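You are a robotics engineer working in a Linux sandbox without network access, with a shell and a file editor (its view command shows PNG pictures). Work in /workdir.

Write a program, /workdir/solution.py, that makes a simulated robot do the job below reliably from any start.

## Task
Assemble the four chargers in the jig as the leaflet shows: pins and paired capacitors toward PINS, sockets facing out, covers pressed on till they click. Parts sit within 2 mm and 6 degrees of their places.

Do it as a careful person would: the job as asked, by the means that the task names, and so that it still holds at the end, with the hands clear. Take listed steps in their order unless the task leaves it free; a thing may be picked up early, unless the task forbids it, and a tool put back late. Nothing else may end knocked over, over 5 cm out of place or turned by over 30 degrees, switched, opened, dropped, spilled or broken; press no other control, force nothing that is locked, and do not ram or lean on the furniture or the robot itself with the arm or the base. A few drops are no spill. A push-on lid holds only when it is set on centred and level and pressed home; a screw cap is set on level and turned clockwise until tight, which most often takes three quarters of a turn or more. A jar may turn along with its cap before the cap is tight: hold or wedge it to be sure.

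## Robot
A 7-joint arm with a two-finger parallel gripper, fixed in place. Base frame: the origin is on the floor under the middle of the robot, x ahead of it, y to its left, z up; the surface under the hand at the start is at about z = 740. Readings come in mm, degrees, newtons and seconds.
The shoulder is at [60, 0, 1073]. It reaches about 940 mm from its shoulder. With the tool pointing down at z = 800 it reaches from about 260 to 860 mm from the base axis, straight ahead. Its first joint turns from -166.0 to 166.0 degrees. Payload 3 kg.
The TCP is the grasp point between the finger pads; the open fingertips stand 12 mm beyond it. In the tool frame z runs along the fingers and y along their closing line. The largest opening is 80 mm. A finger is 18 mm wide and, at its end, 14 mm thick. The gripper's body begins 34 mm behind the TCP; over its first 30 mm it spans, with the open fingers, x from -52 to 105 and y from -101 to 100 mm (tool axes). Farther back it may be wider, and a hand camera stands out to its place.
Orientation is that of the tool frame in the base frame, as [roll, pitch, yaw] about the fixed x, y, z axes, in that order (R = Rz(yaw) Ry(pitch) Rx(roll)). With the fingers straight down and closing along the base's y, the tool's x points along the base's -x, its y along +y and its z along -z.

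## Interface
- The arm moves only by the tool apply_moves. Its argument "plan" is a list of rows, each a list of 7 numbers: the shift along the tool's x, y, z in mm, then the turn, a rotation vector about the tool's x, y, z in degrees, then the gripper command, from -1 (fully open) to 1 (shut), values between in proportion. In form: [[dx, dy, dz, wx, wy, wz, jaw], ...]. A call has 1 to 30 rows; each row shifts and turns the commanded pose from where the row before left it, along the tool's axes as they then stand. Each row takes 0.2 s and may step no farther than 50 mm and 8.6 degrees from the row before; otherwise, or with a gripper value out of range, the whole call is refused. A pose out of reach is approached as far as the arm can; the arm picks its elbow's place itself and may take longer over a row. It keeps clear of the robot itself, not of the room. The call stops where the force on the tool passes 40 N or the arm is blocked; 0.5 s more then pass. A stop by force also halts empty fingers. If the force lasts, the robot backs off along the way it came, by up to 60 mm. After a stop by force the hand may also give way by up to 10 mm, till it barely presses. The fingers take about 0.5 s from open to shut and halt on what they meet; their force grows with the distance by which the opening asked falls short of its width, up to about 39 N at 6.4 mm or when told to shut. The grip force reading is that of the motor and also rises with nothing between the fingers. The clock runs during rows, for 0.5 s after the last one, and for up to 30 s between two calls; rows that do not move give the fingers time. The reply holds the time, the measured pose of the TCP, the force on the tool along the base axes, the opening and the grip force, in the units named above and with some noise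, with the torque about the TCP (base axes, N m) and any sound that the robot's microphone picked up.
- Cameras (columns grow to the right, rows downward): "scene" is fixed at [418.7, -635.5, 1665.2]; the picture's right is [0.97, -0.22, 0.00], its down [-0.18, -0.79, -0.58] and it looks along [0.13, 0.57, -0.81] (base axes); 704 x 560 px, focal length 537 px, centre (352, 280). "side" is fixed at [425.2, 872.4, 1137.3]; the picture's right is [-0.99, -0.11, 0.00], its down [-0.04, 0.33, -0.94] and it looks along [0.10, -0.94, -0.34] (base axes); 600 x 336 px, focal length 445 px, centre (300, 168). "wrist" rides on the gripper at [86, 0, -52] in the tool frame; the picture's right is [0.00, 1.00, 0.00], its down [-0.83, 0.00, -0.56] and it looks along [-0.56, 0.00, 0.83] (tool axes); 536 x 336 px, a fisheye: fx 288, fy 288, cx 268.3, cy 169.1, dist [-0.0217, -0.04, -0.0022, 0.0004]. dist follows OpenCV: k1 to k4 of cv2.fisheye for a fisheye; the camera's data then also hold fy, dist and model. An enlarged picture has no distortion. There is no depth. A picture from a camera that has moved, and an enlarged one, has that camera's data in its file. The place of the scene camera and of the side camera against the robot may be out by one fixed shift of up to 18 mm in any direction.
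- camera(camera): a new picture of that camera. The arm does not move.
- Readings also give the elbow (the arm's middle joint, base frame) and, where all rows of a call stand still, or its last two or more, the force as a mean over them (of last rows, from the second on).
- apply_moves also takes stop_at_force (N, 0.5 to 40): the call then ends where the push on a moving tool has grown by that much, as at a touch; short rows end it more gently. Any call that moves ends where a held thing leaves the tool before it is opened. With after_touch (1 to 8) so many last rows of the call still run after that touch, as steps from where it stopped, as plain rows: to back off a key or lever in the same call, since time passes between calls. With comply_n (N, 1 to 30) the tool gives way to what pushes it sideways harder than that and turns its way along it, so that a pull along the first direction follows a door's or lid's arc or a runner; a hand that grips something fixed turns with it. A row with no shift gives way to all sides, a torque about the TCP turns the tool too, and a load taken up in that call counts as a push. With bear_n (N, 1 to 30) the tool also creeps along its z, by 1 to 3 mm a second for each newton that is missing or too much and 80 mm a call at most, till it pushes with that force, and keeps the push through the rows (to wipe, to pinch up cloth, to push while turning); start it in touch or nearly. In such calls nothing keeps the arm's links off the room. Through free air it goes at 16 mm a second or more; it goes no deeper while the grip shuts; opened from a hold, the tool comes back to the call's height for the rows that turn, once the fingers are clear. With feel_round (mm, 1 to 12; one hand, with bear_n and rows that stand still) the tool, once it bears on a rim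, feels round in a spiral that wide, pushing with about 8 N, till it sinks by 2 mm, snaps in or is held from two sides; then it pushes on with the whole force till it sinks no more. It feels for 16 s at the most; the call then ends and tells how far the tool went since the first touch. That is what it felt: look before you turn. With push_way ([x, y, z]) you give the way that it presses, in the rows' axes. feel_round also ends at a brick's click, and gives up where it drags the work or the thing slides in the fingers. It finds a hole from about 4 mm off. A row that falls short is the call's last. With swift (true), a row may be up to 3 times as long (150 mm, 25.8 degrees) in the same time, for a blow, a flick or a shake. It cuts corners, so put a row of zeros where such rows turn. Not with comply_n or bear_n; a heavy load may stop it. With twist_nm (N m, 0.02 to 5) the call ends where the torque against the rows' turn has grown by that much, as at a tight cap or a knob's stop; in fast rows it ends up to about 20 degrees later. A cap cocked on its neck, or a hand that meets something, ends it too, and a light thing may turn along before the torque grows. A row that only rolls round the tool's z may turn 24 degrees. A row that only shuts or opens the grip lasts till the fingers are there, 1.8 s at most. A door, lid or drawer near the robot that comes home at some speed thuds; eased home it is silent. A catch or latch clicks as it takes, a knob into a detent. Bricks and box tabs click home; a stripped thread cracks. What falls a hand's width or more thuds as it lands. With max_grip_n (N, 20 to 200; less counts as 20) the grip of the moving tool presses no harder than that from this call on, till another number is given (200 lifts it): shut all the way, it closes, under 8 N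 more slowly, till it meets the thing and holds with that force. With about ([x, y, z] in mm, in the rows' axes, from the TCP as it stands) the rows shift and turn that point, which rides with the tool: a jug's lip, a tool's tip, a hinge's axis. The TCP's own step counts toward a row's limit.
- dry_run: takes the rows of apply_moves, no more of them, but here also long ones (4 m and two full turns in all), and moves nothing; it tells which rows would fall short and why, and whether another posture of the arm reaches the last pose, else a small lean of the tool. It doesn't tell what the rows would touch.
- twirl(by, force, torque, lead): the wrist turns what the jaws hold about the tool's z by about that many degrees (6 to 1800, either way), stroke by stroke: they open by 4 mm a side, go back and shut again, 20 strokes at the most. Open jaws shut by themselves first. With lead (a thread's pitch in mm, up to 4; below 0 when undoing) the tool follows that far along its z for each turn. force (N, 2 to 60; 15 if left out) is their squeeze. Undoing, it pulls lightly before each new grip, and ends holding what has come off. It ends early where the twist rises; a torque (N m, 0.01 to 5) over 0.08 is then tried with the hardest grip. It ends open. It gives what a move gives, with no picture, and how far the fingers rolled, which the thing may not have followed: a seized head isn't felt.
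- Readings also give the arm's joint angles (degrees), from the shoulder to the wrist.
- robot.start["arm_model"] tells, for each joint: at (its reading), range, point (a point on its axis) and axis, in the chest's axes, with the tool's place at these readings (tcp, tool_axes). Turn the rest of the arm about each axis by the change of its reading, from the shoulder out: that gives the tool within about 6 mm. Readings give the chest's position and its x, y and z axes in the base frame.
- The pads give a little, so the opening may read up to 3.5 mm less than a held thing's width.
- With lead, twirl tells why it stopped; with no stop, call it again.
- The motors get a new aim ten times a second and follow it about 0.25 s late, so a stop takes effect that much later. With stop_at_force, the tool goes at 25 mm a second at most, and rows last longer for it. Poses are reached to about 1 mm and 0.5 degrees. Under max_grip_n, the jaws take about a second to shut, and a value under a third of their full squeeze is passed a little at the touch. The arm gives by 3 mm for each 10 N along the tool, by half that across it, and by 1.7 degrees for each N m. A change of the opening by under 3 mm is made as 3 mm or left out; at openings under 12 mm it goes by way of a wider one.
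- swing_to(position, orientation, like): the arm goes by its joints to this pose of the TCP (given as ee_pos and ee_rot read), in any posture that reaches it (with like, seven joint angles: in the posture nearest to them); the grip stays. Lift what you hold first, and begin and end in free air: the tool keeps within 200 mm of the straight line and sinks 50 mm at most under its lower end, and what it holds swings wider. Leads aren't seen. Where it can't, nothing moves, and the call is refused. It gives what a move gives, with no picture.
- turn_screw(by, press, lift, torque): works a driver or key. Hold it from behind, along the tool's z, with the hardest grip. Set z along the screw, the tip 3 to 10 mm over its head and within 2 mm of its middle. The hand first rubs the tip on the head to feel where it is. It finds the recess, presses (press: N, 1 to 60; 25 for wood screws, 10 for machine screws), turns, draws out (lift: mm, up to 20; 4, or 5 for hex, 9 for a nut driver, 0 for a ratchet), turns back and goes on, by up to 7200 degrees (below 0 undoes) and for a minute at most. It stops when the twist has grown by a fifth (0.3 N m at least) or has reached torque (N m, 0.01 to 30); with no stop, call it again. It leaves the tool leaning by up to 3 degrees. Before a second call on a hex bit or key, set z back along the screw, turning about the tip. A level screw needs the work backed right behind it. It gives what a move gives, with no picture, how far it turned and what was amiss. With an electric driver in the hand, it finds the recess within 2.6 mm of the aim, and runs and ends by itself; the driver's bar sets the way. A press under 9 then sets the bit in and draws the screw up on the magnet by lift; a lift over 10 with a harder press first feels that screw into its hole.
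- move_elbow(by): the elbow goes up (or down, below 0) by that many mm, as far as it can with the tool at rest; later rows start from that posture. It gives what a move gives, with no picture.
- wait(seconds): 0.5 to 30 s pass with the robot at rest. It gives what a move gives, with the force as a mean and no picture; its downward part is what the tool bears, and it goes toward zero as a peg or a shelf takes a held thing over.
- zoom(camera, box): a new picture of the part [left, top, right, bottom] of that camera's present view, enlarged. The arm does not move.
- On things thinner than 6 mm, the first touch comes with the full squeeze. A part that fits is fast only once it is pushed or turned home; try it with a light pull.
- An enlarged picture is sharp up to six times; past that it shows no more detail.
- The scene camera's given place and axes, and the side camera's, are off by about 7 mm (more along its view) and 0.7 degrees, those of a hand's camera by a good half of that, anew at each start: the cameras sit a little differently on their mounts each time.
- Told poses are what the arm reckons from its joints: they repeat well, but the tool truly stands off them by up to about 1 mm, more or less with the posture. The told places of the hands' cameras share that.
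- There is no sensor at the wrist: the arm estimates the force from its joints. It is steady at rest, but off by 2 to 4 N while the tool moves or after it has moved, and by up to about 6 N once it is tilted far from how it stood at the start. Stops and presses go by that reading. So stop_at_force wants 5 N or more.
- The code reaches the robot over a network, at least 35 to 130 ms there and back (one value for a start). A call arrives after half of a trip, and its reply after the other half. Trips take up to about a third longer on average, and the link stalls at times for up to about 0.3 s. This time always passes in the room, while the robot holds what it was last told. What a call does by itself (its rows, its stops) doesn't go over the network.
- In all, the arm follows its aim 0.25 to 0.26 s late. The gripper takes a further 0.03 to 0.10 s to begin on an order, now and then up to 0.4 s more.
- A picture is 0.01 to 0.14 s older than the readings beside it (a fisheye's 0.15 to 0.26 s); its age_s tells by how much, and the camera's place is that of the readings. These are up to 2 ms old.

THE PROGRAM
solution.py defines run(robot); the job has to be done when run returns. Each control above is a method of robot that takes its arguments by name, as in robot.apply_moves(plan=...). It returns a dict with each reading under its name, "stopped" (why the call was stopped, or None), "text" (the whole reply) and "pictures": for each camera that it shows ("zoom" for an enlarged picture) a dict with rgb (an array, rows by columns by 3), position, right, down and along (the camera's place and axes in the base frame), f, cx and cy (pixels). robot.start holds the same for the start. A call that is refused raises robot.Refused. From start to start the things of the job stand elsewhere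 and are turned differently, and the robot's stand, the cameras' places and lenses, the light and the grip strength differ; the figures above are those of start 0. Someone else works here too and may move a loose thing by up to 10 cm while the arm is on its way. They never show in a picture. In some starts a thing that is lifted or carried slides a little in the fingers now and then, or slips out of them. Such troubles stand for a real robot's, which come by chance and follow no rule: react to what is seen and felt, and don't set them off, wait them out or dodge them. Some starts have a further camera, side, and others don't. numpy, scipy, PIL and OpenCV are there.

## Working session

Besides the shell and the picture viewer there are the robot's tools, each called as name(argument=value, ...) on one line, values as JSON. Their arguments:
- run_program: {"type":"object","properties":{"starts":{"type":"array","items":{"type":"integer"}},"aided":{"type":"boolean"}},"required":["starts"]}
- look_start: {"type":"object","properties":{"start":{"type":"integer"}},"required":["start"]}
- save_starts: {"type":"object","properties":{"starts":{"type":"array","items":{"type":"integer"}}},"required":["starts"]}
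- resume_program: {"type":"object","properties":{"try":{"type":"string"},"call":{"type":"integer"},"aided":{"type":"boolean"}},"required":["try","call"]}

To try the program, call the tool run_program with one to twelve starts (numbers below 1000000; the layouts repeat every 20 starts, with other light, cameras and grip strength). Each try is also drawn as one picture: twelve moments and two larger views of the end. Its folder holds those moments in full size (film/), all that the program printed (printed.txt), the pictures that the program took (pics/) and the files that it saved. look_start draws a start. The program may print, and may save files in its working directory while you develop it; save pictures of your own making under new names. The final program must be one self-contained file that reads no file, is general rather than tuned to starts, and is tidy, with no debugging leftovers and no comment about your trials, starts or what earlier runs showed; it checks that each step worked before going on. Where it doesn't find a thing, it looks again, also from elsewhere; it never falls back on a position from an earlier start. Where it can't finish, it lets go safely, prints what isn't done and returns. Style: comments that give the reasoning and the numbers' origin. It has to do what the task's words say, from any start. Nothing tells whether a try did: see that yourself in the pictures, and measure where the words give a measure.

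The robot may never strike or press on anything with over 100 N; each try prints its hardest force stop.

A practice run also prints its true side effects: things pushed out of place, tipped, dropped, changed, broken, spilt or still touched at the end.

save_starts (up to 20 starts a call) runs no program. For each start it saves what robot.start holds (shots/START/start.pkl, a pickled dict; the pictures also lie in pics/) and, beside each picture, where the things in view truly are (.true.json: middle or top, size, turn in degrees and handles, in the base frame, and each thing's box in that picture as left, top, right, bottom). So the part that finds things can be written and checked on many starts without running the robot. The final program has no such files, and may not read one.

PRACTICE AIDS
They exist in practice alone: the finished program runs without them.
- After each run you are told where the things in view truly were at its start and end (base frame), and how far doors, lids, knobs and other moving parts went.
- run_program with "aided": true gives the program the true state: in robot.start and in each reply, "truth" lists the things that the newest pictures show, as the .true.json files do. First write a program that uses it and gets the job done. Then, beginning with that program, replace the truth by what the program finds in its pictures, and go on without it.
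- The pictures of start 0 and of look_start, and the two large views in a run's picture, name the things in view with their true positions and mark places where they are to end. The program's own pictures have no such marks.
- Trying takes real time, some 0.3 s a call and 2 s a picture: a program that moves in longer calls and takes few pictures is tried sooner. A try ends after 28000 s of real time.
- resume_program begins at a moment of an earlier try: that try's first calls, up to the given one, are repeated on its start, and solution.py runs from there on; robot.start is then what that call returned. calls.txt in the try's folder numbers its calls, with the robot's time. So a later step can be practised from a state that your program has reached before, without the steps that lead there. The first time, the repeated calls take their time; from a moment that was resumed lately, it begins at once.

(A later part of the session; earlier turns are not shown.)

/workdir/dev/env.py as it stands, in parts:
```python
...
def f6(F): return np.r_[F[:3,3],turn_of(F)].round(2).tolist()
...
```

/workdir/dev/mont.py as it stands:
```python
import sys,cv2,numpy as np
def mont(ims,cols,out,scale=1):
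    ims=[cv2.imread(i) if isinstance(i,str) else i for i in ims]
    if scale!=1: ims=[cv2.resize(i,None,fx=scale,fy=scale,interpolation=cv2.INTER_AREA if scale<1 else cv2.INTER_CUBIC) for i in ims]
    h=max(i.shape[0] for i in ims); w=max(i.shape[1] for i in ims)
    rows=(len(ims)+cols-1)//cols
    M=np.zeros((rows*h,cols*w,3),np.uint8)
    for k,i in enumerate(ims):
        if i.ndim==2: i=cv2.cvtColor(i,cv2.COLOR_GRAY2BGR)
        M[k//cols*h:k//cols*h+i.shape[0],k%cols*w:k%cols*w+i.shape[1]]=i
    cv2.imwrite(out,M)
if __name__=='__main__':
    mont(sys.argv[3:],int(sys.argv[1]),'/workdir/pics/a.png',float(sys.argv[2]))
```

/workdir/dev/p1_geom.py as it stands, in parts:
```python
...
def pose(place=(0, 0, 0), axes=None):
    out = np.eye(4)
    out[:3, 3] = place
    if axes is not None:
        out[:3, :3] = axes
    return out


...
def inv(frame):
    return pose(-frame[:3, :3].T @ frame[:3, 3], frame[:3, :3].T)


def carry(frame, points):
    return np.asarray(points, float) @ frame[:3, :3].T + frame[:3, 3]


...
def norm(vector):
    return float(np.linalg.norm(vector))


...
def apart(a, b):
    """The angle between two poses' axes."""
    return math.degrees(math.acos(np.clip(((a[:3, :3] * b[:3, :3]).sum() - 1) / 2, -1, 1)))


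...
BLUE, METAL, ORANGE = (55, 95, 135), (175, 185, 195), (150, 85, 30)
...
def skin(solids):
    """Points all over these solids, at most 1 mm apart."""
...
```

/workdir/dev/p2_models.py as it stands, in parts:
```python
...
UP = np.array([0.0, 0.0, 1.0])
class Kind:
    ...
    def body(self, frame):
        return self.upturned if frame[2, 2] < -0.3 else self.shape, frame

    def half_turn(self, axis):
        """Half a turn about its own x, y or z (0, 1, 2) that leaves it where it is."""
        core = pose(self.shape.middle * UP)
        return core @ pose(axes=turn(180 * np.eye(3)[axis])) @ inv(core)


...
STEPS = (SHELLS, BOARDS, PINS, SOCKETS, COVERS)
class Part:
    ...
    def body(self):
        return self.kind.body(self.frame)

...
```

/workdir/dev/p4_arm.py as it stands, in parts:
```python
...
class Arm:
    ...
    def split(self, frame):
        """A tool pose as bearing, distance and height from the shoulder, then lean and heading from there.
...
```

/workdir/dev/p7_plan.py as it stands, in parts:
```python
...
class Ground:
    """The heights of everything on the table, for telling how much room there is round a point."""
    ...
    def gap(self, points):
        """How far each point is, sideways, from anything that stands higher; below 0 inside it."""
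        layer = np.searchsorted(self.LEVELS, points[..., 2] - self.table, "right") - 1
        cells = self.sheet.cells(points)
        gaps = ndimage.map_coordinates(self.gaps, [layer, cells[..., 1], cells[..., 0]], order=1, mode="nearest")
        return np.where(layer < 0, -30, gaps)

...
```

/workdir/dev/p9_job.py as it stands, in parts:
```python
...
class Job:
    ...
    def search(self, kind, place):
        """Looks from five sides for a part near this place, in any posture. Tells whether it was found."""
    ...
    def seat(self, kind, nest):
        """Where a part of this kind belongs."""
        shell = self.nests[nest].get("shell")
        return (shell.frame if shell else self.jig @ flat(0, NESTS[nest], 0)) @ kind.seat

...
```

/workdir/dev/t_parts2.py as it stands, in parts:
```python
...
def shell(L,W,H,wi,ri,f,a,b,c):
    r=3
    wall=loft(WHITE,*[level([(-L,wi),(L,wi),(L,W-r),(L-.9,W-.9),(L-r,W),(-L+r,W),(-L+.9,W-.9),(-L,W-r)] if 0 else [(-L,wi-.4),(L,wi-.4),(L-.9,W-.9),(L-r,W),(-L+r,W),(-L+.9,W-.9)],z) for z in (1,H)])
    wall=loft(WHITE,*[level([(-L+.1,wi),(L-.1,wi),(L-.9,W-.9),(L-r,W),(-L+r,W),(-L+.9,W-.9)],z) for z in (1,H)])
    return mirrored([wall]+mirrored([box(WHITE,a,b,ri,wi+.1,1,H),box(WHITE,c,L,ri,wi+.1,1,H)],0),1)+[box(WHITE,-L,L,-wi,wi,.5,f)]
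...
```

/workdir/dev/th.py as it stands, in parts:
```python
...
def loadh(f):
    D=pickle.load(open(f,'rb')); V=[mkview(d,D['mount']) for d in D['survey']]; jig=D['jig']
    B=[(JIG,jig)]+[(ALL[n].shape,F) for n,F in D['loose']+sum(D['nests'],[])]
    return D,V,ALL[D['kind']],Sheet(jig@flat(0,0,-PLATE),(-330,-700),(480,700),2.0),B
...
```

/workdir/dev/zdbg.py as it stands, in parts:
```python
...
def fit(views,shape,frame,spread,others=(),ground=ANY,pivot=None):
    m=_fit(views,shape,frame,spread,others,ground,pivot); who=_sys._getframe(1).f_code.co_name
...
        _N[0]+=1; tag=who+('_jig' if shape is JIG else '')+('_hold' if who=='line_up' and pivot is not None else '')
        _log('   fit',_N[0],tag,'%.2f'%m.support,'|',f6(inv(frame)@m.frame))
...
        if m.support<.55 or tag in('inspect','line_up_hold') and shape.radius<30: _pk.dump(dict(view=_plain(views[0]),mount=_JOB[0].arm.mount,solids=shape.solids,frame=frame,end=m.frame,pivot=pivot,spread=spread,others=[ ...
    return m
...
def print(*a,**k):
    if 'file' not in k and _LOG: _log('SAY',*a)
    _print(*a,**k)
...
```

```bash
cd /workdir/dev; cat p9_job.py
```

```text
# ---------------------------------------------------------------------------
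# The job
# ---------------------------------------------------------------------------

TABLE = 740.0       # about; a touch on the jig tells it exactly
SIDES = ((-90, 0), (0, 30), (0, -5), (90, 0), (180, 0))      # headings and pitches for looking all round a place
EMPTY = 5.0         # an opening under this holds nothing: no part is gripped by less than 7 mm


class Job:
    def __init__(self, robot):
        self.arm = Arm(robot)
        self.jig = self.survey = None
        self.surveys = self.searches = 0
        self.loose = []                             # the parts that lie about
        self.nests = [{} for _ in NESTS]            # the parts in each nest, by their roles
        self.held = None                            # the part in the fingers; its frame is in the tool's
        self.last = None                            # the part last reached for or let go of
        self.fresh = None                           # a part that has just been measured from several sides
        self.lost = []                              # parts that are no longer where they last were
        self.shaken = set()                         # nests in which something may have been disturbed
        self.failed = []                            # grasps that went wrong in the present step
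        self.unreachable = []                       # places where a part lay that no grasp would do for

    @property
    def table(self):
        return self.jig[2, 3] - PLATE

    def bodies(self, but=None):
        # What a shell holds goes along with it, should it leave its nest.
        seated = [part for nest in self.nests if "shell" in nest for part in nest.values()]
        return [(JIG, self.jig)] + [part.body for part in seated + self.loose if part is not but]

    def around(self, place, but=None):
        """The bodies near enough to hide part of a thing at this place."""
        return [(shape, frame) for shape, frame in self.bodies(but) if norm(frame[:2, 3] - place[:2]) < shape.radius + 80]

    def ground(self, but=None):
        return Ground(self.survey.sheet, self.bodies(but), self.survey.fixtures)

    def due(self):
        """The kinds of part that are still to go in, each with its nest, in the leaflet's order."""
        return [(step[colour], nest) for step in STEPS for nest, colour in enumerate(COLOURS)
                if step[colour].role not in self.nests[nest]]

    def nests_at(self, place, margin):
        """The nests whose shell would be within this margin of a place."""
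        x, y, _ = carry(inv(self.jig), place)
        return {nest for nest, middle in enumerate(NESTS) if abs(x) < 52 + margin and abs(y - middle) < 23 + margin}

    # Finding one's way about

    def find_jig(self):
        arm = self.arm
        ahead = arm.bearing(arm.tool[:3, 3])
        for aside in (0, 30, -30, 60, -60):
            arm.go(arm.lookout(ahead + aside, 440, TABLE + 380, 0, 20), opening=0, rest=2)
            score, jig = spot_jig(arm.zoom(30, 160, 506, 180), TABLE + PLATE)
            # The guides match at 0.9 where the jig is in full view; anything else stays under 0.6.
            if score < 0.6 or arm.strain(arm.viewing(jig[:3, 3], arm.bearing(jig[:3, 3]), 20, 330)) > 20:
                continue
            arm.go(arm.viewing(jig[:3, 3], arm.bearing(jig[:3, 3]), 20, 330), rest=2)
            view = arm.look(box_round(JIG, jig, 30))
            jig = fit([view], JIG, spot_jig(view, TABLE + PLATE)[1], (2, 2, 2, 1e-4, 1e-4, 1), (), BLUE).frame
            views = []
            for heading, pitch in ((180, 0), (90, 0), (0, -10), (-80, 0), (0, 25)):
                arm.go(arm.viewing(jig[:3, 3], arm.bearing(jig[:3, 3]) + heading, pitch, 200), rest=2)
                views.append(arm.look(carry(jig, rect(-70, 80, -80, 80, 0))))
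            jig, _, support = calibrate(views, reconcile(views, jig), 5)
            if support > 0.6:
                jig[2, 3] = self.touch_plate(jig)
                self.jig, arm.mount, _ = calibrate(views, jig, 1e-3)
                return
        raise Trouble("the jig was not found")

    def touch_plate(self, jig):
        """The plate's height, felt with shut fingers between nests 2 and 3."""
        arm = self.arm
        on_plate = hand_pose(jig[:3, 3] + (0, 0, FINGERTIP), yaw_of(jig))
        arm.go(raised(on_plate, 60), raised(on_plate, 20), rest=1)
        arm.go(raised(on_plate, 6), step=5, rest=1)
        # Pictures give the height to 2 mm. A tool that stays 1.5 mm behind its aim presses with 4 N.
        depth = 2
        for _ in range(6):
            if arm.move(raised(on_plate, -depth), step=1, rest=2):
                if arm.tool[2, 3] > arm.aim[2, 3] + 1.5:
                    break
                depth += 2
        height = arm.tool[2, 3] - FINGERTIP
        arm.go(raised(on_plate, 200))
        return height

    def look_round(self):
        """Finds the parts that are still to go in, from three arcs of views 300 mm over the table."""
        arm, views = self.arm, []
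        # A new look is taken from other places than the last.
        ahead = arm.bearing(self.jig[:3, 3]) + (0, 6, -6)[self.surveys % 3]
        self.surveys += 1
        if self.survey:
            self.travel(arm.lookout(ahead - 51, 380, self.table + 300, 0, 20))
        for distance, heading, pitch, bearings in ((380, 0, 20, (-51, -17, 17, 51)), (620, 0, 15, (39, 13, -13, -39)),
                                                   (830, 180, 10, (-40, -20, 0, 20, 40))):
            for bearing in bearings:
                arm.go(arm.lookout(ahead + bearing, distance, self.table + 300, heading, pitch), step=50, opening=0, rest=2)
                views += [arm.zoom(14, 140, 288, 150), arm.zoom(248, 140, 522, 150)]
        self.survey = Survey(views, self.jig, [kind for kind, _ in self.due()])
        self.loose = list(self.survey.parts)

    def look_at(self, spot, sides, reach):
        """Close views of all within reach of a spot, from those sides (heading, pitch) that have room for the hand."""
        arm, ground, views = self.arm, self.ground(), []
        for heading, pitch in sides:
            ways = [arm.viewing(spot, arm.bearing(spot) + share * heading, pitch + more, distance)
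                    for share in (1, 0.7, 0.4) for distance in (220, 280) for more in (0, 20)]
            for tool in ways:
                if awkward(arm, ground, tool) + ground.crowding(raised(tool, -25), 0) < 4:
                    # A side that the arm does not get to after all is left out.
                    with contextlib.suppress(Trouble):
                        self.travel(tool, 0)
                        views.append(arm.look(spot + rect(-reach, reach, -reach, reach, 0)))
                    break
        return views

    def search(self, kind, place):
        """Looks from five sides for a part near this place, in any posture. Tells whether it was found."""
        spot, aside = np.r_[place[:2], self.table + 10], (0, 20, -20)[self.searches % 3]
        self.searches += 1
        views = self.look_at(spot, [(aside + heading, pitch) for heading, pitch in SIDES], 100)
        frame = hunt(views, kind, spot, self.survey.sheet, self.bodies()) if len(views) > 1 else None
        if frame is None:
            return False
        part = Part(kind, frame)
        self.shaken |= self.nests_at(part.middle, kind.shape.radius)
        # It may have dropped into its place. That will not do for a cover, which has to be pressed home.
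        for other, nest in self.due():
            if other is kind and kind.role != "cover" and self.seated(part, nest):
                self.nests[nest][kind.role] = Part(kind, self.seat(kind, nest))
                return True
        self.fresh = part
        self.loose.append(part)
        self.survey.explain(part)
        return True

    def search_everywhere(self, kind):
        """Surveys the table anew. While parts of this kind are short, it searches odd things on it, then the jig."""
        self.look_round()
        for place in [*self.survey.strays(kind)[:3], *carry(self.jig, [(0, 90, 0), (0, -90, 0)])]:
            if sum(part.kind is kind for part in self.loose) < sum(other is kind for other, _ in self.due()):
                self.search(kind, place)

    def travel(self, target, opening=None):
        """Lifts the hand, takes it over the target by the lowest clear way, and lowers it there."""
        arm, ground = self.arm, self.ground()
        opening = arm.opening if opening is None else opening
        points = np.vstack([HAND, finger_points(arm.width if self.held else max(opening, arm.width))])
        if self.held:
            surface = self.held.kind.skin
            points = np.vstack([points, carry(self.held.frame, surface[::len(surface) // 200])])
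        lift, *rest = plan_route(arm, ground, points, arm.aim, target)
        if lift[2, 3] > arm.aim[2, 3] + 1:
            arm.go(lift, step=15)
        step = 30 if self.held else 50
        if rest[-1][2, 3] > target[2, 3] + 1 and ground.gap(carry(raised(target, -10), HAND)).min() < 15:
            # So near a bin or the leaflet, the hand comes down ready to stop at a touch.
            arm.go(*rest, step=step, opening=opening, rest=2)
            arm.go(target, step=5, rest=2, stop_at_force=12)
        else:
            # A pose given twice is a pause, which keeps the arm from cutting that corner.
            arm.go(*rest, rest[-1], target, step=step, opening=opening, rest=2)

    # Picking up and setting down

    def inspect(self, part):
        """Takes a close look at a part on the table; tells whether it is there, and corrects its pose."""
        view = self.arm.look(box_round(*part.body, 12))
        match = fit([view], *part.body, (2.5, 2.5, 0.5, 0.01, 0.01, 3), self.around(part.middle, part), BLUE,
                    pose(part.middle))
        if match.support > SEEN:
            part.frame = right_way_round(part.kind, [view], match.frame)
        return match.support > SEEN

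    def plan(self, part, keep=0.0, limit=100):
        """The best grasp; keep: the price of turning the hand from how it stands."""
        def extra(tool):
            turning = apart(self.arm.tool, tool)
            return turning / 200 + keep * min(1, turning / 5) + sum(max(0, 12 - apart(f, tool) / 3) for f in self.failed)

        return plan_grasp(self.arm, self.ground(part), part, extra, limit)

    def easiest(self, kind):
        """The part of this kind to take next: one that has just been in hand or found, or else the handiest."""
        def price(part):
            if any(norm(part.middle - place) < 20 for place in self.unreachable):
                return 100
            if part is self.fresh or part is self.last:
                return -1
            grasp = self.plan(part, limit=RESTING)
            return grasp.price if grasp else RESTING

        parts = [part for part in self.loose if part.kind is kind]
        if not parts:
            raise Trouble("no %s can be seen" % kind.name)
        return min(parts, key=price)

    def pick_up(self, part):
        arm, looked = self.arm, None
        sure, self.last, self.fresh = part is self.fresh, part, None
        for _ in range(4):
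            grasp = self.plan(part, 0 if looked is None else 6)
            if grasp is None:
                self.unreachable.append(part.middle)
                raise Trouble("the %s cannot be reached" % part.kind.name)
            if looked is not None and norm((inv(looked) @ grasp.tool)[:3, 3]) < 12 and apart(looked, grasp.tool) < 10:
                break
            looked = grasp.tool
            self.failed.append(looked)
            self.travel(backed(looked, 45), grasp.opening)
            self.failed.pop()
            if sure:
                break
            if not self.inspect(part):
                raise Trouble("the %s is not where it was" % part.kind.name)
        self.failed.append(grasp.tool)
        self.shaken |= self.nests_at(grasp.tool[:3, 3], 40)
        arm.opening = grasp.opening
        aim = arm.steer(grasp.tool, backed, (32, 22))
        if not arm.move(aim, step=5, rest=1, stop_at_force=9) and (inv(arm.tool) @ grasp.tool)[2, 3] > 2:
            raise Trouble("the fingers met something on the way to the %s" % part.kind.name)
        arm.set_opening(0)
        if not EMPTY < arm.width < grasp.opening - 3:
            raise Trouble("the fingers missed the %s" % part.kind.name)
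        self.loose.remove(part)
        # Shutting centres the part between the pads and turns it square to them.
        self.held = Part(part.kind, pose((inv(arm.tool) @ grasp.tool)[:3, 3] * (1, 0, 1)) @ inv(grasp.tool) @ part.frame)
        if part.kind.handle is BY_ENDS and grasp.width == BY_ENDS.width and arm.width > 37:
            # That is the width across a block's tabs, which are only up here if it lies upside down.
            self.held.frame = self.held.frame @ part.kind.half_turn(0)
        arm.go(raised(arm.aim, 12), step=6)
        self.check_hold()
        self.failed.pop()

    def check_hold(self):
        if self.arm.width < EMPTY:
            raise Trouble("the %s slipped out of the fingers" % self.held.kind.name)

    def let_go(self, frame, spare):
        """Opens by spare and draws back, leaving the held part at about this pose."""
        arm = self.arm
        self.last, self.held = Part(self.held.kind, frame), None
        arm.set_opening(min(80, arm.width + spare))
        arm.go(withdrawn(arm.aim), step=15, rest=2)
        return self.last

    def set_down(self):
        """Lays the held part on a bare place where it can be taken in a better way."""
        arm = self.arm
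        tool, lying = plan_place(arm, self.ground(), self.survey.top, self.held)
        self.travel(raised(tool, 30))
        arm.move(raised(tool, -2), step=5, rest=1, stop_at_force=7)
        topples = apart(arm.tool @ self.held.frame, lying) > 30
        self.loose.append(self.let_go(lying, 12))
        if topples or lying[2, 2] < 0.9:
            # How it has come to lie cannot be told from one side.
            self.lose_last()
            self.find_lost()

    # Putting in

    def seat(self, kind, nest):
        """Where a part of this kind belongs."""
        shell = self.nests[nest].get("shell")
        return (shell.frame if shell else self.jig @ flat(0, NESTS[nest], 0)) @ kind.seat

    def seated(self, part, nest):
        """Whether a part is down in its place and level; guides, ribs and slots then hold it within 1 mm."""
        off = inv(self.seat(part.kind, nest)) @ part.frame
        turned = min(apart(off, flat(0, 0, 0, yaw)) for yaw in (0, 180 * part.kind.either_way))
        return norm(off[:2, 3]) < 2 and abs(off[2, 3]) < 1.4 and turned < 4

    def shows_seated(self, views, part, nest):
        match = fit(views, *part.body, (1, 1, 0.7, 1, 1, 1), self.around(part.middle, part))
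        return match.support > SEEN and self.seated(Part(part.kind, match.frame), nest)

    def fit_for_seating(self):
        """Whether the part can go in as it is held: by its handle, with the fingertips over the shell's rim."""
        kind, tool = self.held.kind, inv(self.held.frame)
        tips = carry(tool, finger_points(self.arm.width))[:, 2].min()
        lowest = {"shell": 0.5, "cover": 0.5}.get(kind.role, DEPTH - 1.2)
        # The pads give, so the opening reads up to 3.5 mm less than the width held.
        return (-4 < self.arm.width - kind.handle.width < 2.5 and tips > lowest and abs(tool[0, 3] - kind.handle.x) < 12
                and tool[2, 2] < -math.cos(math.radians(18)) and abs(tool[1, 1]) > math.cos(math.radians(5)))

    def line_up(self, nest, spread):
        """Looks at the held part over its nest, and gives the tool's pose at which the part is home.

        spread: how far the part may have slid, in the tool's axes.
        """
        arm, kind = self.arm, self.held.kind
        self.check_hold()
        view = arm.look(np.vstack([box_round(kind.shape, arm.tool @ self.held.frame, 6),
                                   box_round(kind.shape, self.seat(kind, nest), 10)]))
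        match = fit([view], kind.shape, arm.tool @ self.held.frame, spread, pivot=arm.tool)
        if match.support < SEEN:
            raise Trouble("the %s does not show in the fingers" % kind.name)
        frame = right_way_round(kind, [view], match.frame)
        self.held.frame = inv(arm.tool) @ frame
        error, shell = self.align(view, (kind.shape, frame)), self.nests[nest].get("shell")
        if shell:
            others = self.around(shell.middle, shell) + [(kind.shape, inv(error) @ frame)]
            match = fit([view], *shell.body, (0.5, 0.5, 0.2, 0.01, 0.01, 0.4), others)
            if match.support < SEEN:
                raise Trouble("the shell does not show in its nest")
            shell.frame = match.frame
        return error @ self.seat(kind, nest) @ inv(self.held.frame)

    def align(self, view, body):
        """Corrects a view by the jig, which body partly hides in it, and gives how far off it had the jig.

        Parts are measured against the jig in the same picture, so the errors of arm and camera cancel.
        """
        jig = fit([view], JIG, self.jig, (1, 1, 0.5, 0.01, 0.01, 0.3), self.around(body[1][:3, 3])[1:] + [body], BLUE)
        error = jig.frame @ inv(self.jig) if jig.support > SEEN else np.eye(4)
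        view.frame = inv(error) @ view.frame
        return error

    def put_in(self, nest):
        """Seats the held part and tells so, unless it turns out to be held in a way that will not do."""
        arm, kind = self.arm, self.held.kind
        if kind.either_way and self.held.frame[0, 0] > 0:
            self.held.frame = self.held.frame @ flat(0, 0, 0, 180)
        home, arm.sounds = self.seat(kind, nest) @ inv(self.held.frame), ""
        for attempt in range(3):
            for _ in range(3):
                self.travel(raised(home, kind.entry + 22))
                before, home = home, self.line_up(nest, (2.5, 0.6, 2.5, 0.5, 4, 1))
                if apart(before, home) < 30:
                    break
            if not self.fit_for_seating():
                return False
            arm.go(raised(home, kind.entry + 7), step=15, rest=2)
            home = self.line_up(nest, (1, 0.5, 1, 0.5, 1.5, 0.7))
            aim = arm.steer(home, raised, kind.entry + np.array((5.5, 4, 2.5, 1.2)))
            if self.lower(home, aim, feel=attempt > 0) and (kind.role != "cover" or self.press(aim)):
                return True
            arm.go(raised(arm.aim, kind.entry + 12), step=5)
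        raise Trouble("the %s does not go in" % kind.name)

    def lower(self, home, aim, feel):
        """Lowers the part into its place by small steps, and tells whether it went all the way."""
        arm, kind = self.arm, self.held.kind
        for height in (kind.entry - 2, kind.entry - 4.5, 2 if kind.role == "cover" else -1.2):
            arm.move(raised(aim, height), step=1.5, rest=1, stop_at_force=14)
            self.check_hold()
            # The arm gives by 0.4 mm a newton, so a tool that stays behind its aim rests on something.
            if arm.tool[2, 3] - home[2, 3] > max(height, 0) + 1.6:
                if not feel:
                    return False
                arm.move(rest=2, bear_n=10, feel_round=3)
                arm.aim = arm.tool
                return arm.tool[2, 3] - home[2, 3] < (3 if kind.role == "cover" else 1.2)
        return True

    def press(self, aim):
        """Presses a cover till it clicks: that takes 22 N, or an aim 9 mm too deep; the arm stops at 40 N."""
        arm = self.arm
        for depth in (10.5, 13):
            if "snap" not in arm.sounds:
                arm.move(raised(aim, -depth), step=1.5, rest=2)
        return "snap" in arm.sounds

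    def release(self, nest):
        """Takes the load off, lets go, and looks whether the part sits as it should; a cover has clicked."""
        arm, kind = self.arm, self.held.kind
        # On a board, one finger opens across the shell's wall, so it is first lifted 1 mm clear of that.
        rise = 1.0 if kind.role == "board" else -0.3
        arm.move(pose((*arm.aim[:2, 3], arm.tool[2, 3] + rise), arm.aim[:3, :3]), step=4, rest=1)
        part = self.let_go(self.seat(kind, nest), 8)
        if kind.role != "cover":
            view = arm.look(box_round(kind.shape, part.frame, 25))
            self.align(view, part.body)
            if not self.shows_seated([view], part, nest):
                raise Trouble("the %s does not sit in its place" % kind.name)
        self.nests[nest][kind.role] = part
        self.last = None

    def add(self, kind, nest):
        """Fetches a part of this kind and seats it, by way of the table where the first grip will not do."""
        if not any(part.kind is kind for part in self.loose):
            self.search_everywhere(kind)
        for _ in range(5):
            if kind.role in self.nests[nest]:
                return
            self.pick_up(self.easiest(kind))
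            if self.fit_for_seating() and self.put_in(nest):
                return self.release(nest)
            self.set_down()
        raise Trouble("no good grip on the %s was found" % kind.name)

    # When something has gone wrong

    def free_hand(self):
        """Leaves the hand empty and clear, and notes where the part that it had may be."""
        arm = self.arm
        if self.held:
            # The arm runs on for a third of a second after a slip, so the part lies a little way back.
            back = (arm.came_from - arm.tool)[:3, 3]
            fallen = Part(self.held.kind, pose(unit(back) * min(30, norm(back))) @ arm.tool @ self.held.frame)
            arm.move(rest=4)                # fingers that have lost their part need a moment to shut
            if arm.width > EMPTY:
                arm.move(raised(arm.aim, 15), step=5, rest=1)
                return self.set_down()
            self.last, self.held = fallen, None
        elif arm.opening == 0 and arm.width > EMPTY:
            arm.set_opening(min(80, arm.width + 10))
        arm.move(raised(arm.aim, 40), step=10, rest=1)

    def lose_last(self):
        """Stops relying on where the part last dealt with lies."""
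        if self.last:
            self.loose = [part for part in self.loose if part is not self.last]
            self.lost.append(self.last)
            self.last = None

    def find_lost(self):
        while self.lost:
            part = self.lost.pop()
            if not self.search(part.kind, part.middle):
                self.search_everywhere(part.kind)

    def review(self, nest):
        """Looks whether a nest still holds its parts, and takes the first that is amiss for lost."""
        parts = self.nests[nest]
        views = self.look_at(parts["shell"].middle, SIDES[::3], 80)
        for view in views:
            self.align(view, parts["shell"].body)
        for role, part in parts.items():
            if views and not self.shows_seated(views, part, nest):
                print("Nest %d: the %s has left its place." % (nest + 1, part.kind.name))
                return self.lost.append(parts.pop(role))
        self.shaken.remove(nest)

    def put_right(self):
        """Finds what is lost, and reviews each open charger that was shaken, once nothing lies on it."""
        self.find_lost()
        for nest in sorted(self.shaken):
            clear = not any(nest in self.nests_at(part.middle, 15) for part in self.loose)
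            if clear and "shell" in self.nests[nest] and "cover" not in self.nests[nest]:
                self.review(nest)
                self.find_lost()

    def work(self):
        self.find_jig()
        self.look_round()
        failures, step, upset = collections.Counter(), None, False
        # The job has 20 steps; the other rounds are for those that have to be done again.
        for _ in range(80):
            try:
                if upset:
                    self.free_hand()
                    self.lose_last()
                self.put_right()
                # After eight failures at one step its nest is left as it is, and the others go on.
                given_up = [nest for kind, nest in self.due() if failures[kind, nest] >= 8]
                step, upset = next(((kind, nest) for kind, nest in self.due() if nest not in given_up), None), False
                if step is None:
                    return
                self.add(*step)
                self.failed, self.arm.bumped = [], False
            except (Trouble, self.arm.robot.Refused) as trouble:
                print("Setback: %s." % trouble)
                failures[step] += 1
                self.shaken |= self.nests_at(self.arm.tool[:3, 3], 40)
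                upset = True

    def finish(self):
        """Lets go of whatever is still held, on the table if it can, and lifts the hand clear."""
        arm = self.arm
        with contextlib.suppress(Trouble, arm.robot.Refused):
            self.free_hand()
        arm.set_opening(80)
        arm.move(raised(arm.aim, 100))
        for nest in range(len(NESTS)):
            lacking = ", ".join(kind.name for kind, other in self.due() if other == nest)
            print("Nest %d: %s." % (nest + 1, "not done, it lacks " + lacking if lacking else "assembled"))


def run(robot):
    job = Job(robot)
    try:
        job.work()
    except (Trouble, robot.Refused) as trouble:
        print("Giving up: %s." % trouble)
    finally:
        job.finish()
```

```bash
cd /workdir/dev; cat zdbg.py zdrop.py zflip.py; cat t14.py th.py hv.py rep.sh ends.py build.sh ed.py
```

```text
# ---- development hooks (not part of the final program) ----
import pickle as _pk, sys as _sys, time as _time, traceback as _tb
np.set_printoptions(suppress=True,precision=2,linewidth=200)
_N=[0]; _JOB=[None]; _CALL=[0]
def f6(F): return ' '.join('%.1f'%v for v in np.r_[F[:3,3],turn_of(F)])
def _log(*a):
    print('[%d %.0f]'%(_CALL[0],_JOB[0].arm.reply['time']),*a,file=_LOG,flush=True)
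_LOG=None
def _draw(view,shape,frame,others,ground):
    im=view.rgb[...,::-1].copy()
    p,a,_=shape.samples(max(.5,3*view.grain(carry(frame,shape.middle)))); p,a=carry(frame,p),a@frame[:3,:3].T
    ok=view.holds(view.project(p),4); p,a=p[ok],a[ok]
    for u,v in view.project(p[visible_edges(view.place,p,a,[(shape,frame),view.hand,*others],ground)[0]]): im[int(round(v)),int(round(u))]=(0,255,0)
    return im
def _plain(v): return dict(rgb=cv2.imencode('.png',v.rgb)[1],f=v.f,centre=v.centre,told=v.told,tool=v.hand[1],width=getattr(v,'width',0))
_fit=fit
def fit(views,shape,frame,spread,others=(),ground=ANY,pivot=None):
    m=_fit(views,shape,frame,spread,others,ground,pivot); who=_sys._getframe(1).f_code.co_name
    if who in('inspect','line_up','shows_seated','find_jig','align'):
        _N[0]+=1; tag=who+('_jig' if shape is JIG else '')+('_hold' if who=='line_up' and pivot is not None else '')
        _log('   fit',_N[0],tag,'%.2f'%m.support,'|',f6(inv(frame)@m.frame))
        if (who!='align' and tag!='line_up') or m.support<.5: cv2.imwrite('f%03d_%s.jpg'%(_N[0],tag),_draw(views[0],shape,m.frame,others,ground))
        if m.support<.55 or tag in('inspect','line_up_hold') and shape.radius<30: _pk.dump(dict(view=_plain(views[0]),mount=_JOB[0].arm.mount,solids=shape.solids,frame=frame,end=m.frame,pivot=pivot,spread=spread,others=[(s.solids,f) for s,f in others],ground=ground),open('f%03d.pkl'%_N[0],'wb'))
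    return m
def _wrap(cls,name,after=None,before=None):
    f=getattr(cls,name)
    def g(self,*a,**k):
        if before: before(self,*a,**k)
        r=f(self,*a,**k)
        if after: after(self,r,*a,**k)
        return r
    setattr(cls,name,g)
def _init(self,r,robot):
    global _LOG
    _JOB[0]=self; _LOG=open('log.txt','w')
_wrap(Job,'__init__',_init)
def _note(self,reply):
    _CALL[0]+=1
    if reply.get('stopped') or 'out of reach' in reply['text'] or reply.get('heard'): _log('  !',str(reply.get('stopped'))[:90],reply.get('heard') or '','OOR' if 'out of reach' in reply['text'] else '',reply['width'],np.round(reply['ee_pos']))
_wrap(Arm,'note',before=_note)
def _moved(self,r,*t,**k):
    e=inv(self.aim)@self.tool; who=_sys._getframe(2).f_code.co_name
    if who in('lower','press','touch_plate','set_down') or norm(e[:3,3])>2 or norm(turn_of(e))>.8: _log('    mv',who,'z %.1f'%self.tool[2,3],'err',(self.tool[:3,3]-self.aim[:3,3]).round(1),'%.1f'%norm(turn_of(e)),'F',self.reply['force'],self.width)
_wrap(Arm,'move',_moved)
def _zoom(s,v,*a):
    v.width=s.width; _CALL[0]+=1
_wrap(Arm,'zoom',_zoom)
_wrap(Arm,'steer',lambda s,r,home,way,h:_log('   steered',(s.tool[:3,3]-way(home,h[-1])[:3,3]).round(2),turn_of(s.tool@inv(home)).round(2)))
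_wrap(Job,'find_jig',lambda s,r:_log('jig',f6(s.jig),'mount',f6(s.arm.mount)))
def _state(s): return dict(jig=s.jig,mount=s.arm.mount,loose=[(p.kind.name,p.frame) for p in s.loose],nests=[[(p.kind.name,p.frame) for p in n.values()] for n in s.nests if 'shell' in n])
def _sv(s,r):
    _log('survey',len(s.loose),'of',len(s.due()),[k.name for k in (collections.Counter(k for k,_ in s.due())-collections.Counter(p.kind for p in s.loose)).elements()])
    _pk.dump(dict(survey=[_plain(v) for v in s.survey.views],**_state(s)),open('survey%d.pkl'%s.surveys,'wb'))
_wrap(Job,'look_round',_sv)
_GO=collections.Counter(); ABORT=6
def _add(s,k,n):
    _GO[k,n]+=1; _log('== ',k.name,n+1)
    if _GO[k,n]>ABORT: _log('SAY ABORT'); raise SystemError('dev abort')
_wrap(Job,'add',before=_add)
_wrap(Job,'review',before=lambda s,n:_log('REVIEW',n+1))
def _lean(T):
    u=T[2,:3]; return 'pitch %.0f roll %.0f'%(math.degrees(math.atan2(u[0],-u[2])),math.degrees(math.asin(u[1])))
_G=[None]; _pg=plan_grasp
def plan_grasp(*a):
    _G[0]=_pg(*a); return _G[0]
_st=Arm.steer
def _pre(s,home,way,h):
    if way is backed:
        g=_G[0]; p=_JOB[0].last; r=inv(p.frame)@g.tool
        _log(' PINCH' if g.price>=RESTING else ' grip',p.middle.round(),'price %.0f'%g.price,'at',r[:3,3].round(),'line %.0f'%wrap(math.degrees(math.atan2(-r[0,1],r[1,1])),180),_lean(g.tool),'w %.0f'%g.width)
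_wrap(Arm,'steer',before=_pre)
_wrap(Job,'pick_up',lambda s,r,p:_log('  picked w',s.arm.width))
_pp=plan_place
def plan_place(*a):
    t=_time.time(); r=_pp(*a); _log(' SET DOWN',r[1][:3,3].round(),'up',r[1][2,:3].round(1),_lean(r[0]),'tcp z %.0f'%r[0][2,3],'%.0fs'%(_time.time()-t)); return r
_wrap(Job,'lower',lambda s,r,home,*a,**k:_log(' lowered' if r else ' JAMMED',(s.arm.tool[:3,3]-home[:3,3]).round(1)))
_print=print
def print(*a,**k):
    if 'file' not in k and _LOG: _log('SAY',*a)
    _print(*a,**k)
_H=[0,None]; _hunt=hunt
def hunt(views,kind,place,sheet,bodies):
    _H[0]+=1; _H[1]=None; t=_time.time(); s=_JOB[0]; F=_hunt(views,kind,place,sheet,bodies)
    _pk.dump(dict(kind=kind.name,at=pose(place),found=F,survey=[_plain(v) for v in views],**_state(s)),open('hunt%d.pkl'%_H[0],'wb'))
    _log('HUNT',_H[0],kind.name,len(views),'views',None if F is None else ('off',(carry(F,kind.shape.middle)-place).round(),'up',F[2,:3].round(2),'%.2f'%_fit(views,*kind.body(F),(.3,)*6,bodies,BLUE).support),'%.0fs'%(_time.time()-t))
    return F

# ---- forced drops (development only) ----
class _Dropper:
    def __init__(s,robot):
        s.r=robot; s.rng=np.random.default_rng(int(abs(robot.start['pictures']['wrist']['rgb'].astype(int).sum()))%2**31); s.done=set(); s.plan={}
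    def __getattr__(s,k): return getattr(s.r,k)
    def apply_moves(s,plan,**o):
        j=_JOB[0]; f=_sys._getframe(1); names=[]
        while f: names.append(f.f_code.co_name); f=f.f_back
        key=sum(map(len,j.nests))
        if j.held and key not in s.done and not o and j.arm.opening==0:
            far=sum(norm(r[:3]) for r in plan)
            p=DROP_P if 'travel' in names and far>60 else DROP_NEAR if 'put_in' in names and 'travel' not in names and 'press' not in names else 0
            if s.rng.random()<p:
                s.done.add(key); moving=[i for i,r in enumerate(plan) if norm(r[:3])>0]or[0]; k=int(s.rng.choice(moving[len(moving)//3:]))
                rows=[list(r) for r in plan[:k+2]]
                for r in rows[k:]: r[6]=1-min(80,j.arm.width+5)/40
                s.r.apply_moves(plan=rows); r=s.r.apply_moves(plan=[[0,0,0,0,0,0,1]]*3); _CALL[0]+=1
                r['stopped']='DROP forced'; return r
        return s.r.apply_moves(plan=plan,**o)
DROP_P,DROP_NEAR=.55,.04
_run=run
def run(robot): _run(_Dropper(robot))

# ---- parts are first turned over (development only) ----
_rests=rests; _INV=[False]
@functools.lru_cache(maxsize=None)
def _inverted(kind):
    rest,_=_rests(kind); wrong=(2*RESTING*between(rest,-UP)/90)[SPHERE.query(SPHERE.data,19)[1]].max(1)
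    return rest,wrong+kind.shape.radius*np.interp(between(rest,SPHERE.data),(0,30,90),(0,1/4,1/3))
def rests(kind): return _inverted(kind) if _INV[0] else _rests(kind)
_add0=Job.add; _FL=set()
def _add1(s,kind,nest):
    if nest in FLIP_NESTS and (kind,nest) not in _FL:
        _FL.add((kind,nest)); h=kind.handle; _log('SAY TURNING OVER',kind.name)
        try:
            for _ in range(3):
                part=s.easiest(kind)
                if part.frame[2,2]<-.8: break
                _INV[0]=True; kind.handle=h._replace(top=-99); s.pick_up(part); s.set_down(); kind.handle=h; _INV[0]=False
        finally: _INV[0]=False; kind.handle=h
        _log('SAY TURNED')
    return _add0(s,kind,nest)
Job.add=_add1
FLIP_NESTS=(0,2)
import os; os.environ['OMP_NUM_THREADS']='1'; os.environ['OPENBLAS_NUM_THREADS']='1'
from th import *
import env
from multiprocessing import Pool
cv2.setNumThreads(1)
def one(f):
    D,V,kind,sheet,B=loadh(f); t=time.time(); F=hunt(V,kind,D['at'][:3,3],sheet,B); t=time.time()-t; O=D['found']
    s=lambda F:'none' if F is None else '%.2f up %s'%(fit(V,*kind.body(F),(.3,)*6,B,BLUE).support,F[2,:3].round(1))
    same=(F is None and O is None) or (F is not None and O is not None and norm(carry(F,kind.shape.middle)-carry(O,kind.shape.middle))<2 and min(apart(F,O@flat(0,0,0,y)) for y in (0,180*kind.either_way))<5)
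    print(f.split('/')[-2][-8:],f.split('/')[-1][4:-4],kind.name,len(V),'%.0fs'%t,'same' if same else 'DIFF old '+s(O)+' new',s(F),flush=True)
    pickle.dump(F,open(f[:-4]+'.new','wb'))
if __name__=='__main__':
    fs=[f for a in sys.argv[1:] for f in sorted(glob.glob('/workdir/runs/%s*/hunt%s.pkl'%tuple(a.split(':'))))]
    with Pool(int(os.environ.get('P',4))) as p: p.map(one,fs,1)
from env import *
def loadh(f):
    D=pickle.load(open(f,'rb')); V=[mkview(d,D['mount']) for d in D['survey']]; jig=D['jig']
    B=[(JIG,jig)]+[(ALL[n].shape,F) for n,F in D['loose']+sum(D['nests'],[])]
    return D,V,ALL[D['kind']],Sheet(jig@flat(0,0,-PLATE),(-330,-700),(480,700),2.0),B
def overlay(V,kind,F,B,n=3,size=200):
    out=[]
    for v in V[:n]:
        im=draw(v,kind.shape,F,B,BLUE,up=2); P=carry(F,kind.shape.middle); c=v.project(P)*2+.5; h=2*(kind.shape.radius+8)/v.grain(P)
        out.append(cv2.warpAffine(im,np.array([[size/2/h,0,size/2-c[0]*size/2/h],[0,size/2/h,size/2-c[1]*size/2/h]]),(size,size),flags=cv2.INTER_AREA))
    return out
if __name__=='__main__':
    D,V,kind,sheet,B=loadh('/workdir/runs/018_start24/drop2.pkl'); t=time.time(); W=postures(kind); print(W.axes.shape,W.shown.sum(1).mean(),time.time()-t)
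    F=hunt(V,kind,D['at'][:3,3],sheet,B); print(time.time()-t,F is not None and f6(F))
    ims=overlay(V,kind,F,B,4) if F is not None else []
    jig,sv,nests=resurvey('016_start0',2); kind=ALL['round pin block']; P=np.array([704,-167,753.]); V=best_views(sv.views,P,4); B=[(JIG,jig)]+[p.body for p in sv.parts+sum(nests,[])]
    t=time.time(); F=hunt(V,kind,P+(30,20,0),sv.sheet,B); print(time.time()-t,F is not None and f6(F))
    ims+=overlay(V,kind,F,B,4) if F is not None else []
    mont(ims,4,'/workdir/pics/a.png')
from th import *
ims=[]; size=int(os.environ.get('S',300)); R=float(os.environ.get('R',60)); N=int(os.environ.get('N',3))
for a in sys.argv[1:]:
    run,n=a.split(':'); D,V,kind,sheet,B=loadh(glob.glob(f'/workdir/runs/{run}*/hunt{n}.pkl')[0]); F=D['found']
    P=D['at'][:3,3] if F is None else carry(F,kind.shape.middle)
    for v in (V+V)[:N]:
        im=draw(v,kind.shape,F,B,BLUE,up=2) if F is not None else cv2.resize(v.rgb[...,::-1],None,fx=2,fy=2); c=v.project(P)*2+.5; h=2*(R if F is not None else 100)/v.grain(P)
        ims.append(cv2.warpAffine(im,np.array([[size/2/h,0,size/2-c[0]*size/2/h],[0,size/2/h,size/2-c[1]*size/2/h]]),(size,size),flags=cv2.INTER_AREA))
mont(ims,int(os.environ.get('C',N)),'/workdir/pics/a.png')
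#!/bin/bash
# short report of runs: rep.sh 018
for d in /workdir/runs/$1*; do echo "## $(basename $d)"; grep -h 'SAY\|JAMMED\|  ! \|survey\|PINCH\|SET DOWN\|HUNT\|DROP' $d/log.txt | grep -v 'None snap\|assembled\|survey 20 of 20' | cut -c1-${2:-150}; awk '/ fit /{ if ($6+0<0.48 && $5!~/jig/ && $5!="line_up") print }' $d/log.txt | cut -c1-100; echo "   done: $(grep -c assembled $d/printed.txt)"; done
import sys,glob,cv2,numpy as np
from mont import mont
ims=[]
for d in sorted(glob.glob('/workdir/runs/%s*'%sys.argv[1])):
    im=cv2.imread(sorted(glob.glob(d+'/film/*'))[-1]); h,w=im.shape[:2]
    im=cv2.resize(im,(500,int(500*h/w)),interpolation=cv2.INTER_AREA); cv2.putText(im,d.split('_')[-1],(5,20),0,.6,(0,255,255),2); ims.append(im)
mont(ims,3,'/workdir/pics/a.png')
#!/bin/bash
# usage: build.sh parts... ; concatenates into solution.py
cd /workdir/dev; cat "$@" > ../solution.py
def sub(f,old,new):
    s=open(f).read(); assert s.count(old)==1,(f,old,s.count(old)); open(f,'w').write(s.replace(old,new))
def between(f,a,b,new):
    s=open(f).read(); i=s.index(a); j=s.index(b,i) if b else len(s); open(f,'w').write(s[:i]+new+s[j:])
```

```bash
cd /workdir/dev; cat env.py | head -40; cat > t17.py <<'EOF'
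from th import *
import env
for a in ('029_start113:14','029_start115:11'):
    run,n=a.split(':'); D,V,kind,sheet,B=loadh(glob.glob(f'/workdir/runs/{run}*/hunt{n}.pkl')[0]); F=D['found']
    g=Ground(sheet,B); shape=kind.shape
    print(a,kind.name,f6(inv(D['jig'])@F))
    c=[F]+[F@kind.half_turn(k) for k in range(3)]
    for i,nest in enumerate(D['nests']): c.append(nest[0][1]@kind.seat)
    for fr in c:
        m=fit(V,*kind.body(fr),np.repeat((1,2),3),B,BLUE,fr@pose(shape.middle))
        P=carry(m.frame,kind.skin[::7])
        print('  %.2f %.0f'%(m.support,m.evidence),f6(inv(D['jig'])@m.frame),'in',(g.gap(P+2.5*UP)<-2.5).mean().round(3),'rest',g.gap(P-2.5*UP).min().round(1),'low',P[:,2].min().round(1))
EOF
python3 t17.py
```

```text
import sys,os,glob,pickle,json,time
sys.path.insert(0,'/workdir/dev')
for _p in sorted(glob.glob('/workdir/dev/p[0-9]_*.py')): exec(compile(open(_p).read(),_p,'exec'))
from mont import mont
np.set_printoptions(suppress=True,precision=2,linewidth=160)
def f6(F): return np.r_[F[:3,3],turn_of(F)].round(2).tolist()
def mkview(d,mount,width=0):
    v=View.__new__(View); v.rgb=cv2.imdecode(d['rgb'],1); v.f=d['f']; v.centre=d['centre']; v.told=d['told']; v.frame=v.told@mount
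    v.soft=cv2.GaussianBlur(v.rgb.astype(np.float32),(0,0),0.8); v.hand=(fingers(d.get('width',width)),d['tool']); return v
def load(run):
    D=pickle.load(open(glob.glob(f'/workdir/runs/{run}*/survey.pkl')[0],'rb')); m=D['mount']
    return D['jig'],m,mkview(D['wide'],m),[mkview(d,m) for d in D['cal']],[mkview(d,m) for d in D['survey']]
def draw(view,shape,frame,others=(),ground=ANY,im=None,col=(0,255,0),up=1):
    if im is None: im=cv2.resize(view.rgb[...,::-1].copy(),None,fx=up,fy=up,interpolation=cv2.INTER_CUBIC)
    p,a,_=shape.samples(max(.5,3*view.grain(carry(frame,shape.middle)))); p,a=carry(frame,p),a@frame[:3,:3].T
    ok=view.holds(view.project(p),4); p,a=p[ok],a[ok]
    for u,v in (view.project(p[visible_edges(view.place,p,a,[(shape,frame),view.hand,*others],ground)[0]])+.5)*up-.5: im[int(round(v)),int(round(u))]=col
    return im
def truth(i):
    T={}
    for f in glob.glob(f'/workdir/shots/{i%20}/pics/*.true.json'):
        for t in json.load(open(f))['things']: T[(t['name'],tuple(t['centre']))]=t
    return list(T.values())
def load2(run,k=1):
    D=pickle.load(open(glob.glob(f'/workdir/runs/{run}*/survey{k}.pkl')[0],'rb')); m=D['mount']
    return D['jig'],m,[mkview(d,m) for d in D['survey']],D
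def crops(S,P,n=6,r=45,size=220):
    out=[]
    for v in best_views(S,np.array(P,float),n):
        c=v.project(np.array(P,float)); h=r/v.grain(np.array(P,float)); M=np.array([[size/2/h,0,size/2-c[0]*size/2/h],[0,size/2/h,size/2-c[1]*size/2/h]])
        out.append(cv2.warpAffine(v.rgb[...,::-1].copy(),M,(size,size),flags=cv2.INTER_CUBIC))
    return out
ALL={k.name:k for st in STEPS for k in st.values()}
class _R: pass
def mkarm(n=0):
    r=_R(); r.start=pickle.load(open(f'/workdir/shots/{n%20}/start.pkl','rb')); return Arm(r)
def resurvey(run,k=1):
    jig,m,S,D=load2(run,k); nests=[[Part(ALL[n],f) for n,f in N] for N in D['nests']]
    want=[st[c] for c,N in zip(COLOURS,nests) for st in STEPS[len(N):]]
    sv=Survey(S,jig,want); return jig,sv,nests
029_start113:14 white socket block [-11.26, -6.29, 6.61, -67.12, 70.26, 67.33]
  0.72 46 [-11.26, -6.3, 6.62, -67.11, 70.23, 67.28] in 0.03 rest -78.0 low 750.9
  0.80 59 [-10.28, 12.4, 6.72, 72.01, 67.69, -70.65] in 0.048 rest -78.0 low 750.7
  0.80 59 [-10.28, 12.4, 6.72, 67.15, -71.42, 67.5] in 0.052 rest -78.0 low 750.7
  0.72 46 [-11.26, -6.3, 6.62, -71.0, -67.85, -71.56] in 0.029 rest -78.0 low 750.9
  0.83 37 [-45.16, 108.51, 2.62, -0.03, 0.5, -0.2] in 0.696 rest -33.0 low 753.3
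  0.47 8 [-47.17, 36.09, 1.49, -1.45, 4.21, -0.55] in 0.014 rest -31.4 low 751.3
  0.39 -8 [-43.81, -36.47, 3.93, 0.73, 1.71, 0.05] in 0.023 rest -16.6 low 754.2
  0.44 1 [-44.79, -107.24, 1.32, -1.68, -0.28, -0.26] in 0.04 rest -33.7 low 751.5
029_start115:11 white socket block [-57.33, 109.16, 13.5, -0.3, 86.1, -1.39]
  0.58 28 [-57.34, 109.16, 13.52, -0.28, 86.14, -1.38] in 0.0 rest -4.0 low 757.1
  0.56 25 [-38.68, 109.77, 14.96, -130.46, -0.75, 121.93] in 0.011 rest -4.0 low 757.2
  0.56 24 [-38.66, 108.82, 14.87, -1.76, -93.98, 0.48] in 0.0 rest -4.0 low 757.0
  0.58 27 [-57.33, 109.15, 13.51, 122.03, 0.4, 130.64] in 0.0 rest -4.0 low 757.1
  0.81 58 [-45.2, 108.64, 2.44, -0.28, -0.26, -0.65] in 0.048 rest -33.1 low 752.5
  0.55 20 [-45.16, 36.16, 1.32, -2.24, -2.05, -0.66] in 0.058 rest -33.4 low 750.7
  0.46 3 [-42.87, -36.09, 0.28, -1.81, 1.03, 0.6] in 0.256 rest -35.7 low 749.9
  0.00 0 [-46.02, -108.48, 2.57, -0.0, 0.0, 0.27] in 0.014 rest -32.2 low 752.8
```

```bash
cd /workdir/dev; cat > t18.py <<'EOF'
import glob,re,collections,numpy as np
S=collections.defaultdict(list)
for f in sorted(glob.glob('/workdir/runs/02[5-9]*/log.txt')):
    kind=None; rev=False
    for l in open(f):
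        if '==  ' in l: kind=l.split('==  ')[1].rsplit(' ',1)[0]; rev=False
        if 'REVIEW' in l: rev=True
        m=re.search(r'fit \d+ (\S+) ([\d.]+) \| (.*)',l)
        if m and m.group(1) in('shows_seated',): S[('review' if rev else kind)].append((float(m.group(2)),*map(float,m.group(3).split())))
for k,v in S.items():
    v=np.array(v); print(k,len(v),np.percentile(v[:,0],[0,5,25,50,100]).round(2),'|z|',np.percentile(abs(v[:,3]),[50,95,100]).round(2),'ang',np.percentile(np.linalg.norm(v[:,4:],axis=1),[50,95,100]).round(1))
EOF
python3 t18.py; ls /workdir/runs | tail -20
```

```text
white shell 10 [0.79 0.8  0.82 0.85 0.88] |z| [0.1  0.25 0.3 ] ang [0.1 0.3 0.3]
black shell 9 [0.74 0.74 0.8  0.82 0.83] |z| [0.2 0.3 0.3] ang [0.2 0.3 0.3]
board 18 [0.62 0.64 0.66 0.68 0.76] |z| [0.2  0.41 0.5 ] ang [0.2 1.2 1.3]
flat pin block 8 [0.54 0.57 0.67 0.74 0.83] |z| [0.15 0.2  0.2 ] ang [0.5 0.9 1. ]
round pin block 7 [0.64 0.64 0.66 0.67 0.68] |z| [0.2  0.27 0.3 ] ang [0.8 0.9 0.9]
white socket block 7 [0.63 0.65 0.69 0.72 0.83] |z| [0.2 0.4 0.4] ang [0.8 1.6 1.6]
black socket block 8 [0.67 0.68 0.71 0.76 0.83] |z| [0.1  0.23 0.3 ] ang [0.4 0.6 0.7]
review 203 [0.51 0.58 0.74 0.79 0.91] |z| [0.1 0.6 1.2] ang [0.4 1.3 3.1]
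021_start72
022_start69
023_start69
024_start68
025_start101
025_start102
025_start103
025_start106
025_start107
025_start108
026_start111
026_start112
026_start113
026_start115
027_start121
028_start121
029_start111
029_start113
029_start115
029_start116
```

```bash
cd /workdir/dev; cat > t19.py <<'EOF'
import os; os.environ['OMP_NUM_THREADS']='1'; os.environ['OPENBLAS_NUM_THREADS']='1'
from th import *
import env
from multiprocessing import Pool
cv2.setNumThreads(1)
def one(f):
    D,V,kind,sheet,B=loadh(f); out=[]
    for N in D['nests']:
        names=[n for n,_ in N]; col=names[0].split()[0]; shell=N[0][1]
        if any('cover' in n for n in names) or norm(shell[:2,3]-D['at'][:2,3])>70: continue
        for st in STEPS[1:4]:
            k=st[col]; seat=shell@k.seat; present=k.name in names
            if not present and k is kind and norm(carry(seat,k.shape.middle)[:2]-D['at'][:2,3])<40: continue
            O=[(s,F) for s,F in B if not(s is k.shape and norm(F[:3,3]-seat[:3,3])<3) and norm(F[:2,3]-seat[:2,3])<s.radius+80]
            r=[]
            for sp in ((1,1,.7,1,1,1),(.6,.6,.25,.3,.3,.4)):
                m=fit(V[::3],k.shape,seat,sp,O); off=inv(seat)@m.frame; r+=[m.support,abs(off[2,3]),apart(off,np.eye(4))]
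            out.append((k.name,present,*r))
    return out
if __name__=='__main__':
    fs=sorted(glob.glob('/workdir/runs/029*/hunt*.pkl'))
    with Pool(2) as p: R=sum(p.map(one,fs,1),[])
    S=collections.defaultdict(list)
    for n,pr,*r in R: S[n,pr].append(r)
    for k in sorted(S):
        v=np.array(S[k]); print(k,len(v),'loose',np.percentile(v[:,0],[0,10,50,90,100]).round(2),'tight',np.percentile(v[:,3],[0,10,50,90,100]).round(2),'z',np.percentile(v[:,1],[10,50,90]).round(1))
EOF
time python3 t19.py
```

```text
('black socket block', False) 14 loose [0.31 0.36 0.47 0.71 0.74] tight [0.25 0.32 0.44 0.65 0.7 ] z [0.1 0.6 2.5]
('black socket block', True) 8 loose [0.38 0.42 0.74 0.81 0.83] tight [0.4  0.41 0.74 0.81 0.82] z [0.1 0.2 0.6]
('board', False) 8 loose [0.09 0.09 0.12 0.19 0.23] tight [0.07 0.08 0.1  0.17 0.22] z [0.  0.7 1.2]
('board', True) 32 loose [0.34 0.49 0.59 0.74 0.76] tight [0.33 0.48 0.58 0.74 0.76] z [0.1 0.2 1.2]
('flat pin block', False) 12 loose [0.12 0.21 0.37 0.54 0.56] tight [0.12 0.2  0.33 0.53 0.55] z [0.2 0.4 1.2]
('flat pin block', True) 9 loose [0.77 0.79 0.82 0.85 0.86] tight [0.79 0.79 0.82 0.84 0.85] z [0.  0.1 0.3]
('round pin block', False) 6 loose [0.25 0.27 0.35 0.44 0.44] tight [0.25 0.27 0.35 0.42 0.42] z [0.3 0.5 0.6]
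('round pin block', True) 16 loose [0.55 0.65 0.72 0.79 0.81] tight [0.54 0.65 0.71 0.78 0.8 ] z [0.  0.1 0.4]
('white socket block', False) 15 loose [0.23 0.31 0.52 0.58 0.64] tight [0.23 0.29 0.46 0.55 0.62] z [0.1 0.4 1. ]
('white socket block', True) 3 loose [0.51 0.57 0.81 0.85 0.86] tight [0.5  0.56 0.8  0.84 0.85] z [0.3 0.3 0.4]
real	0m36.841s
user	1m4.065s
sys	0m3.573s
```

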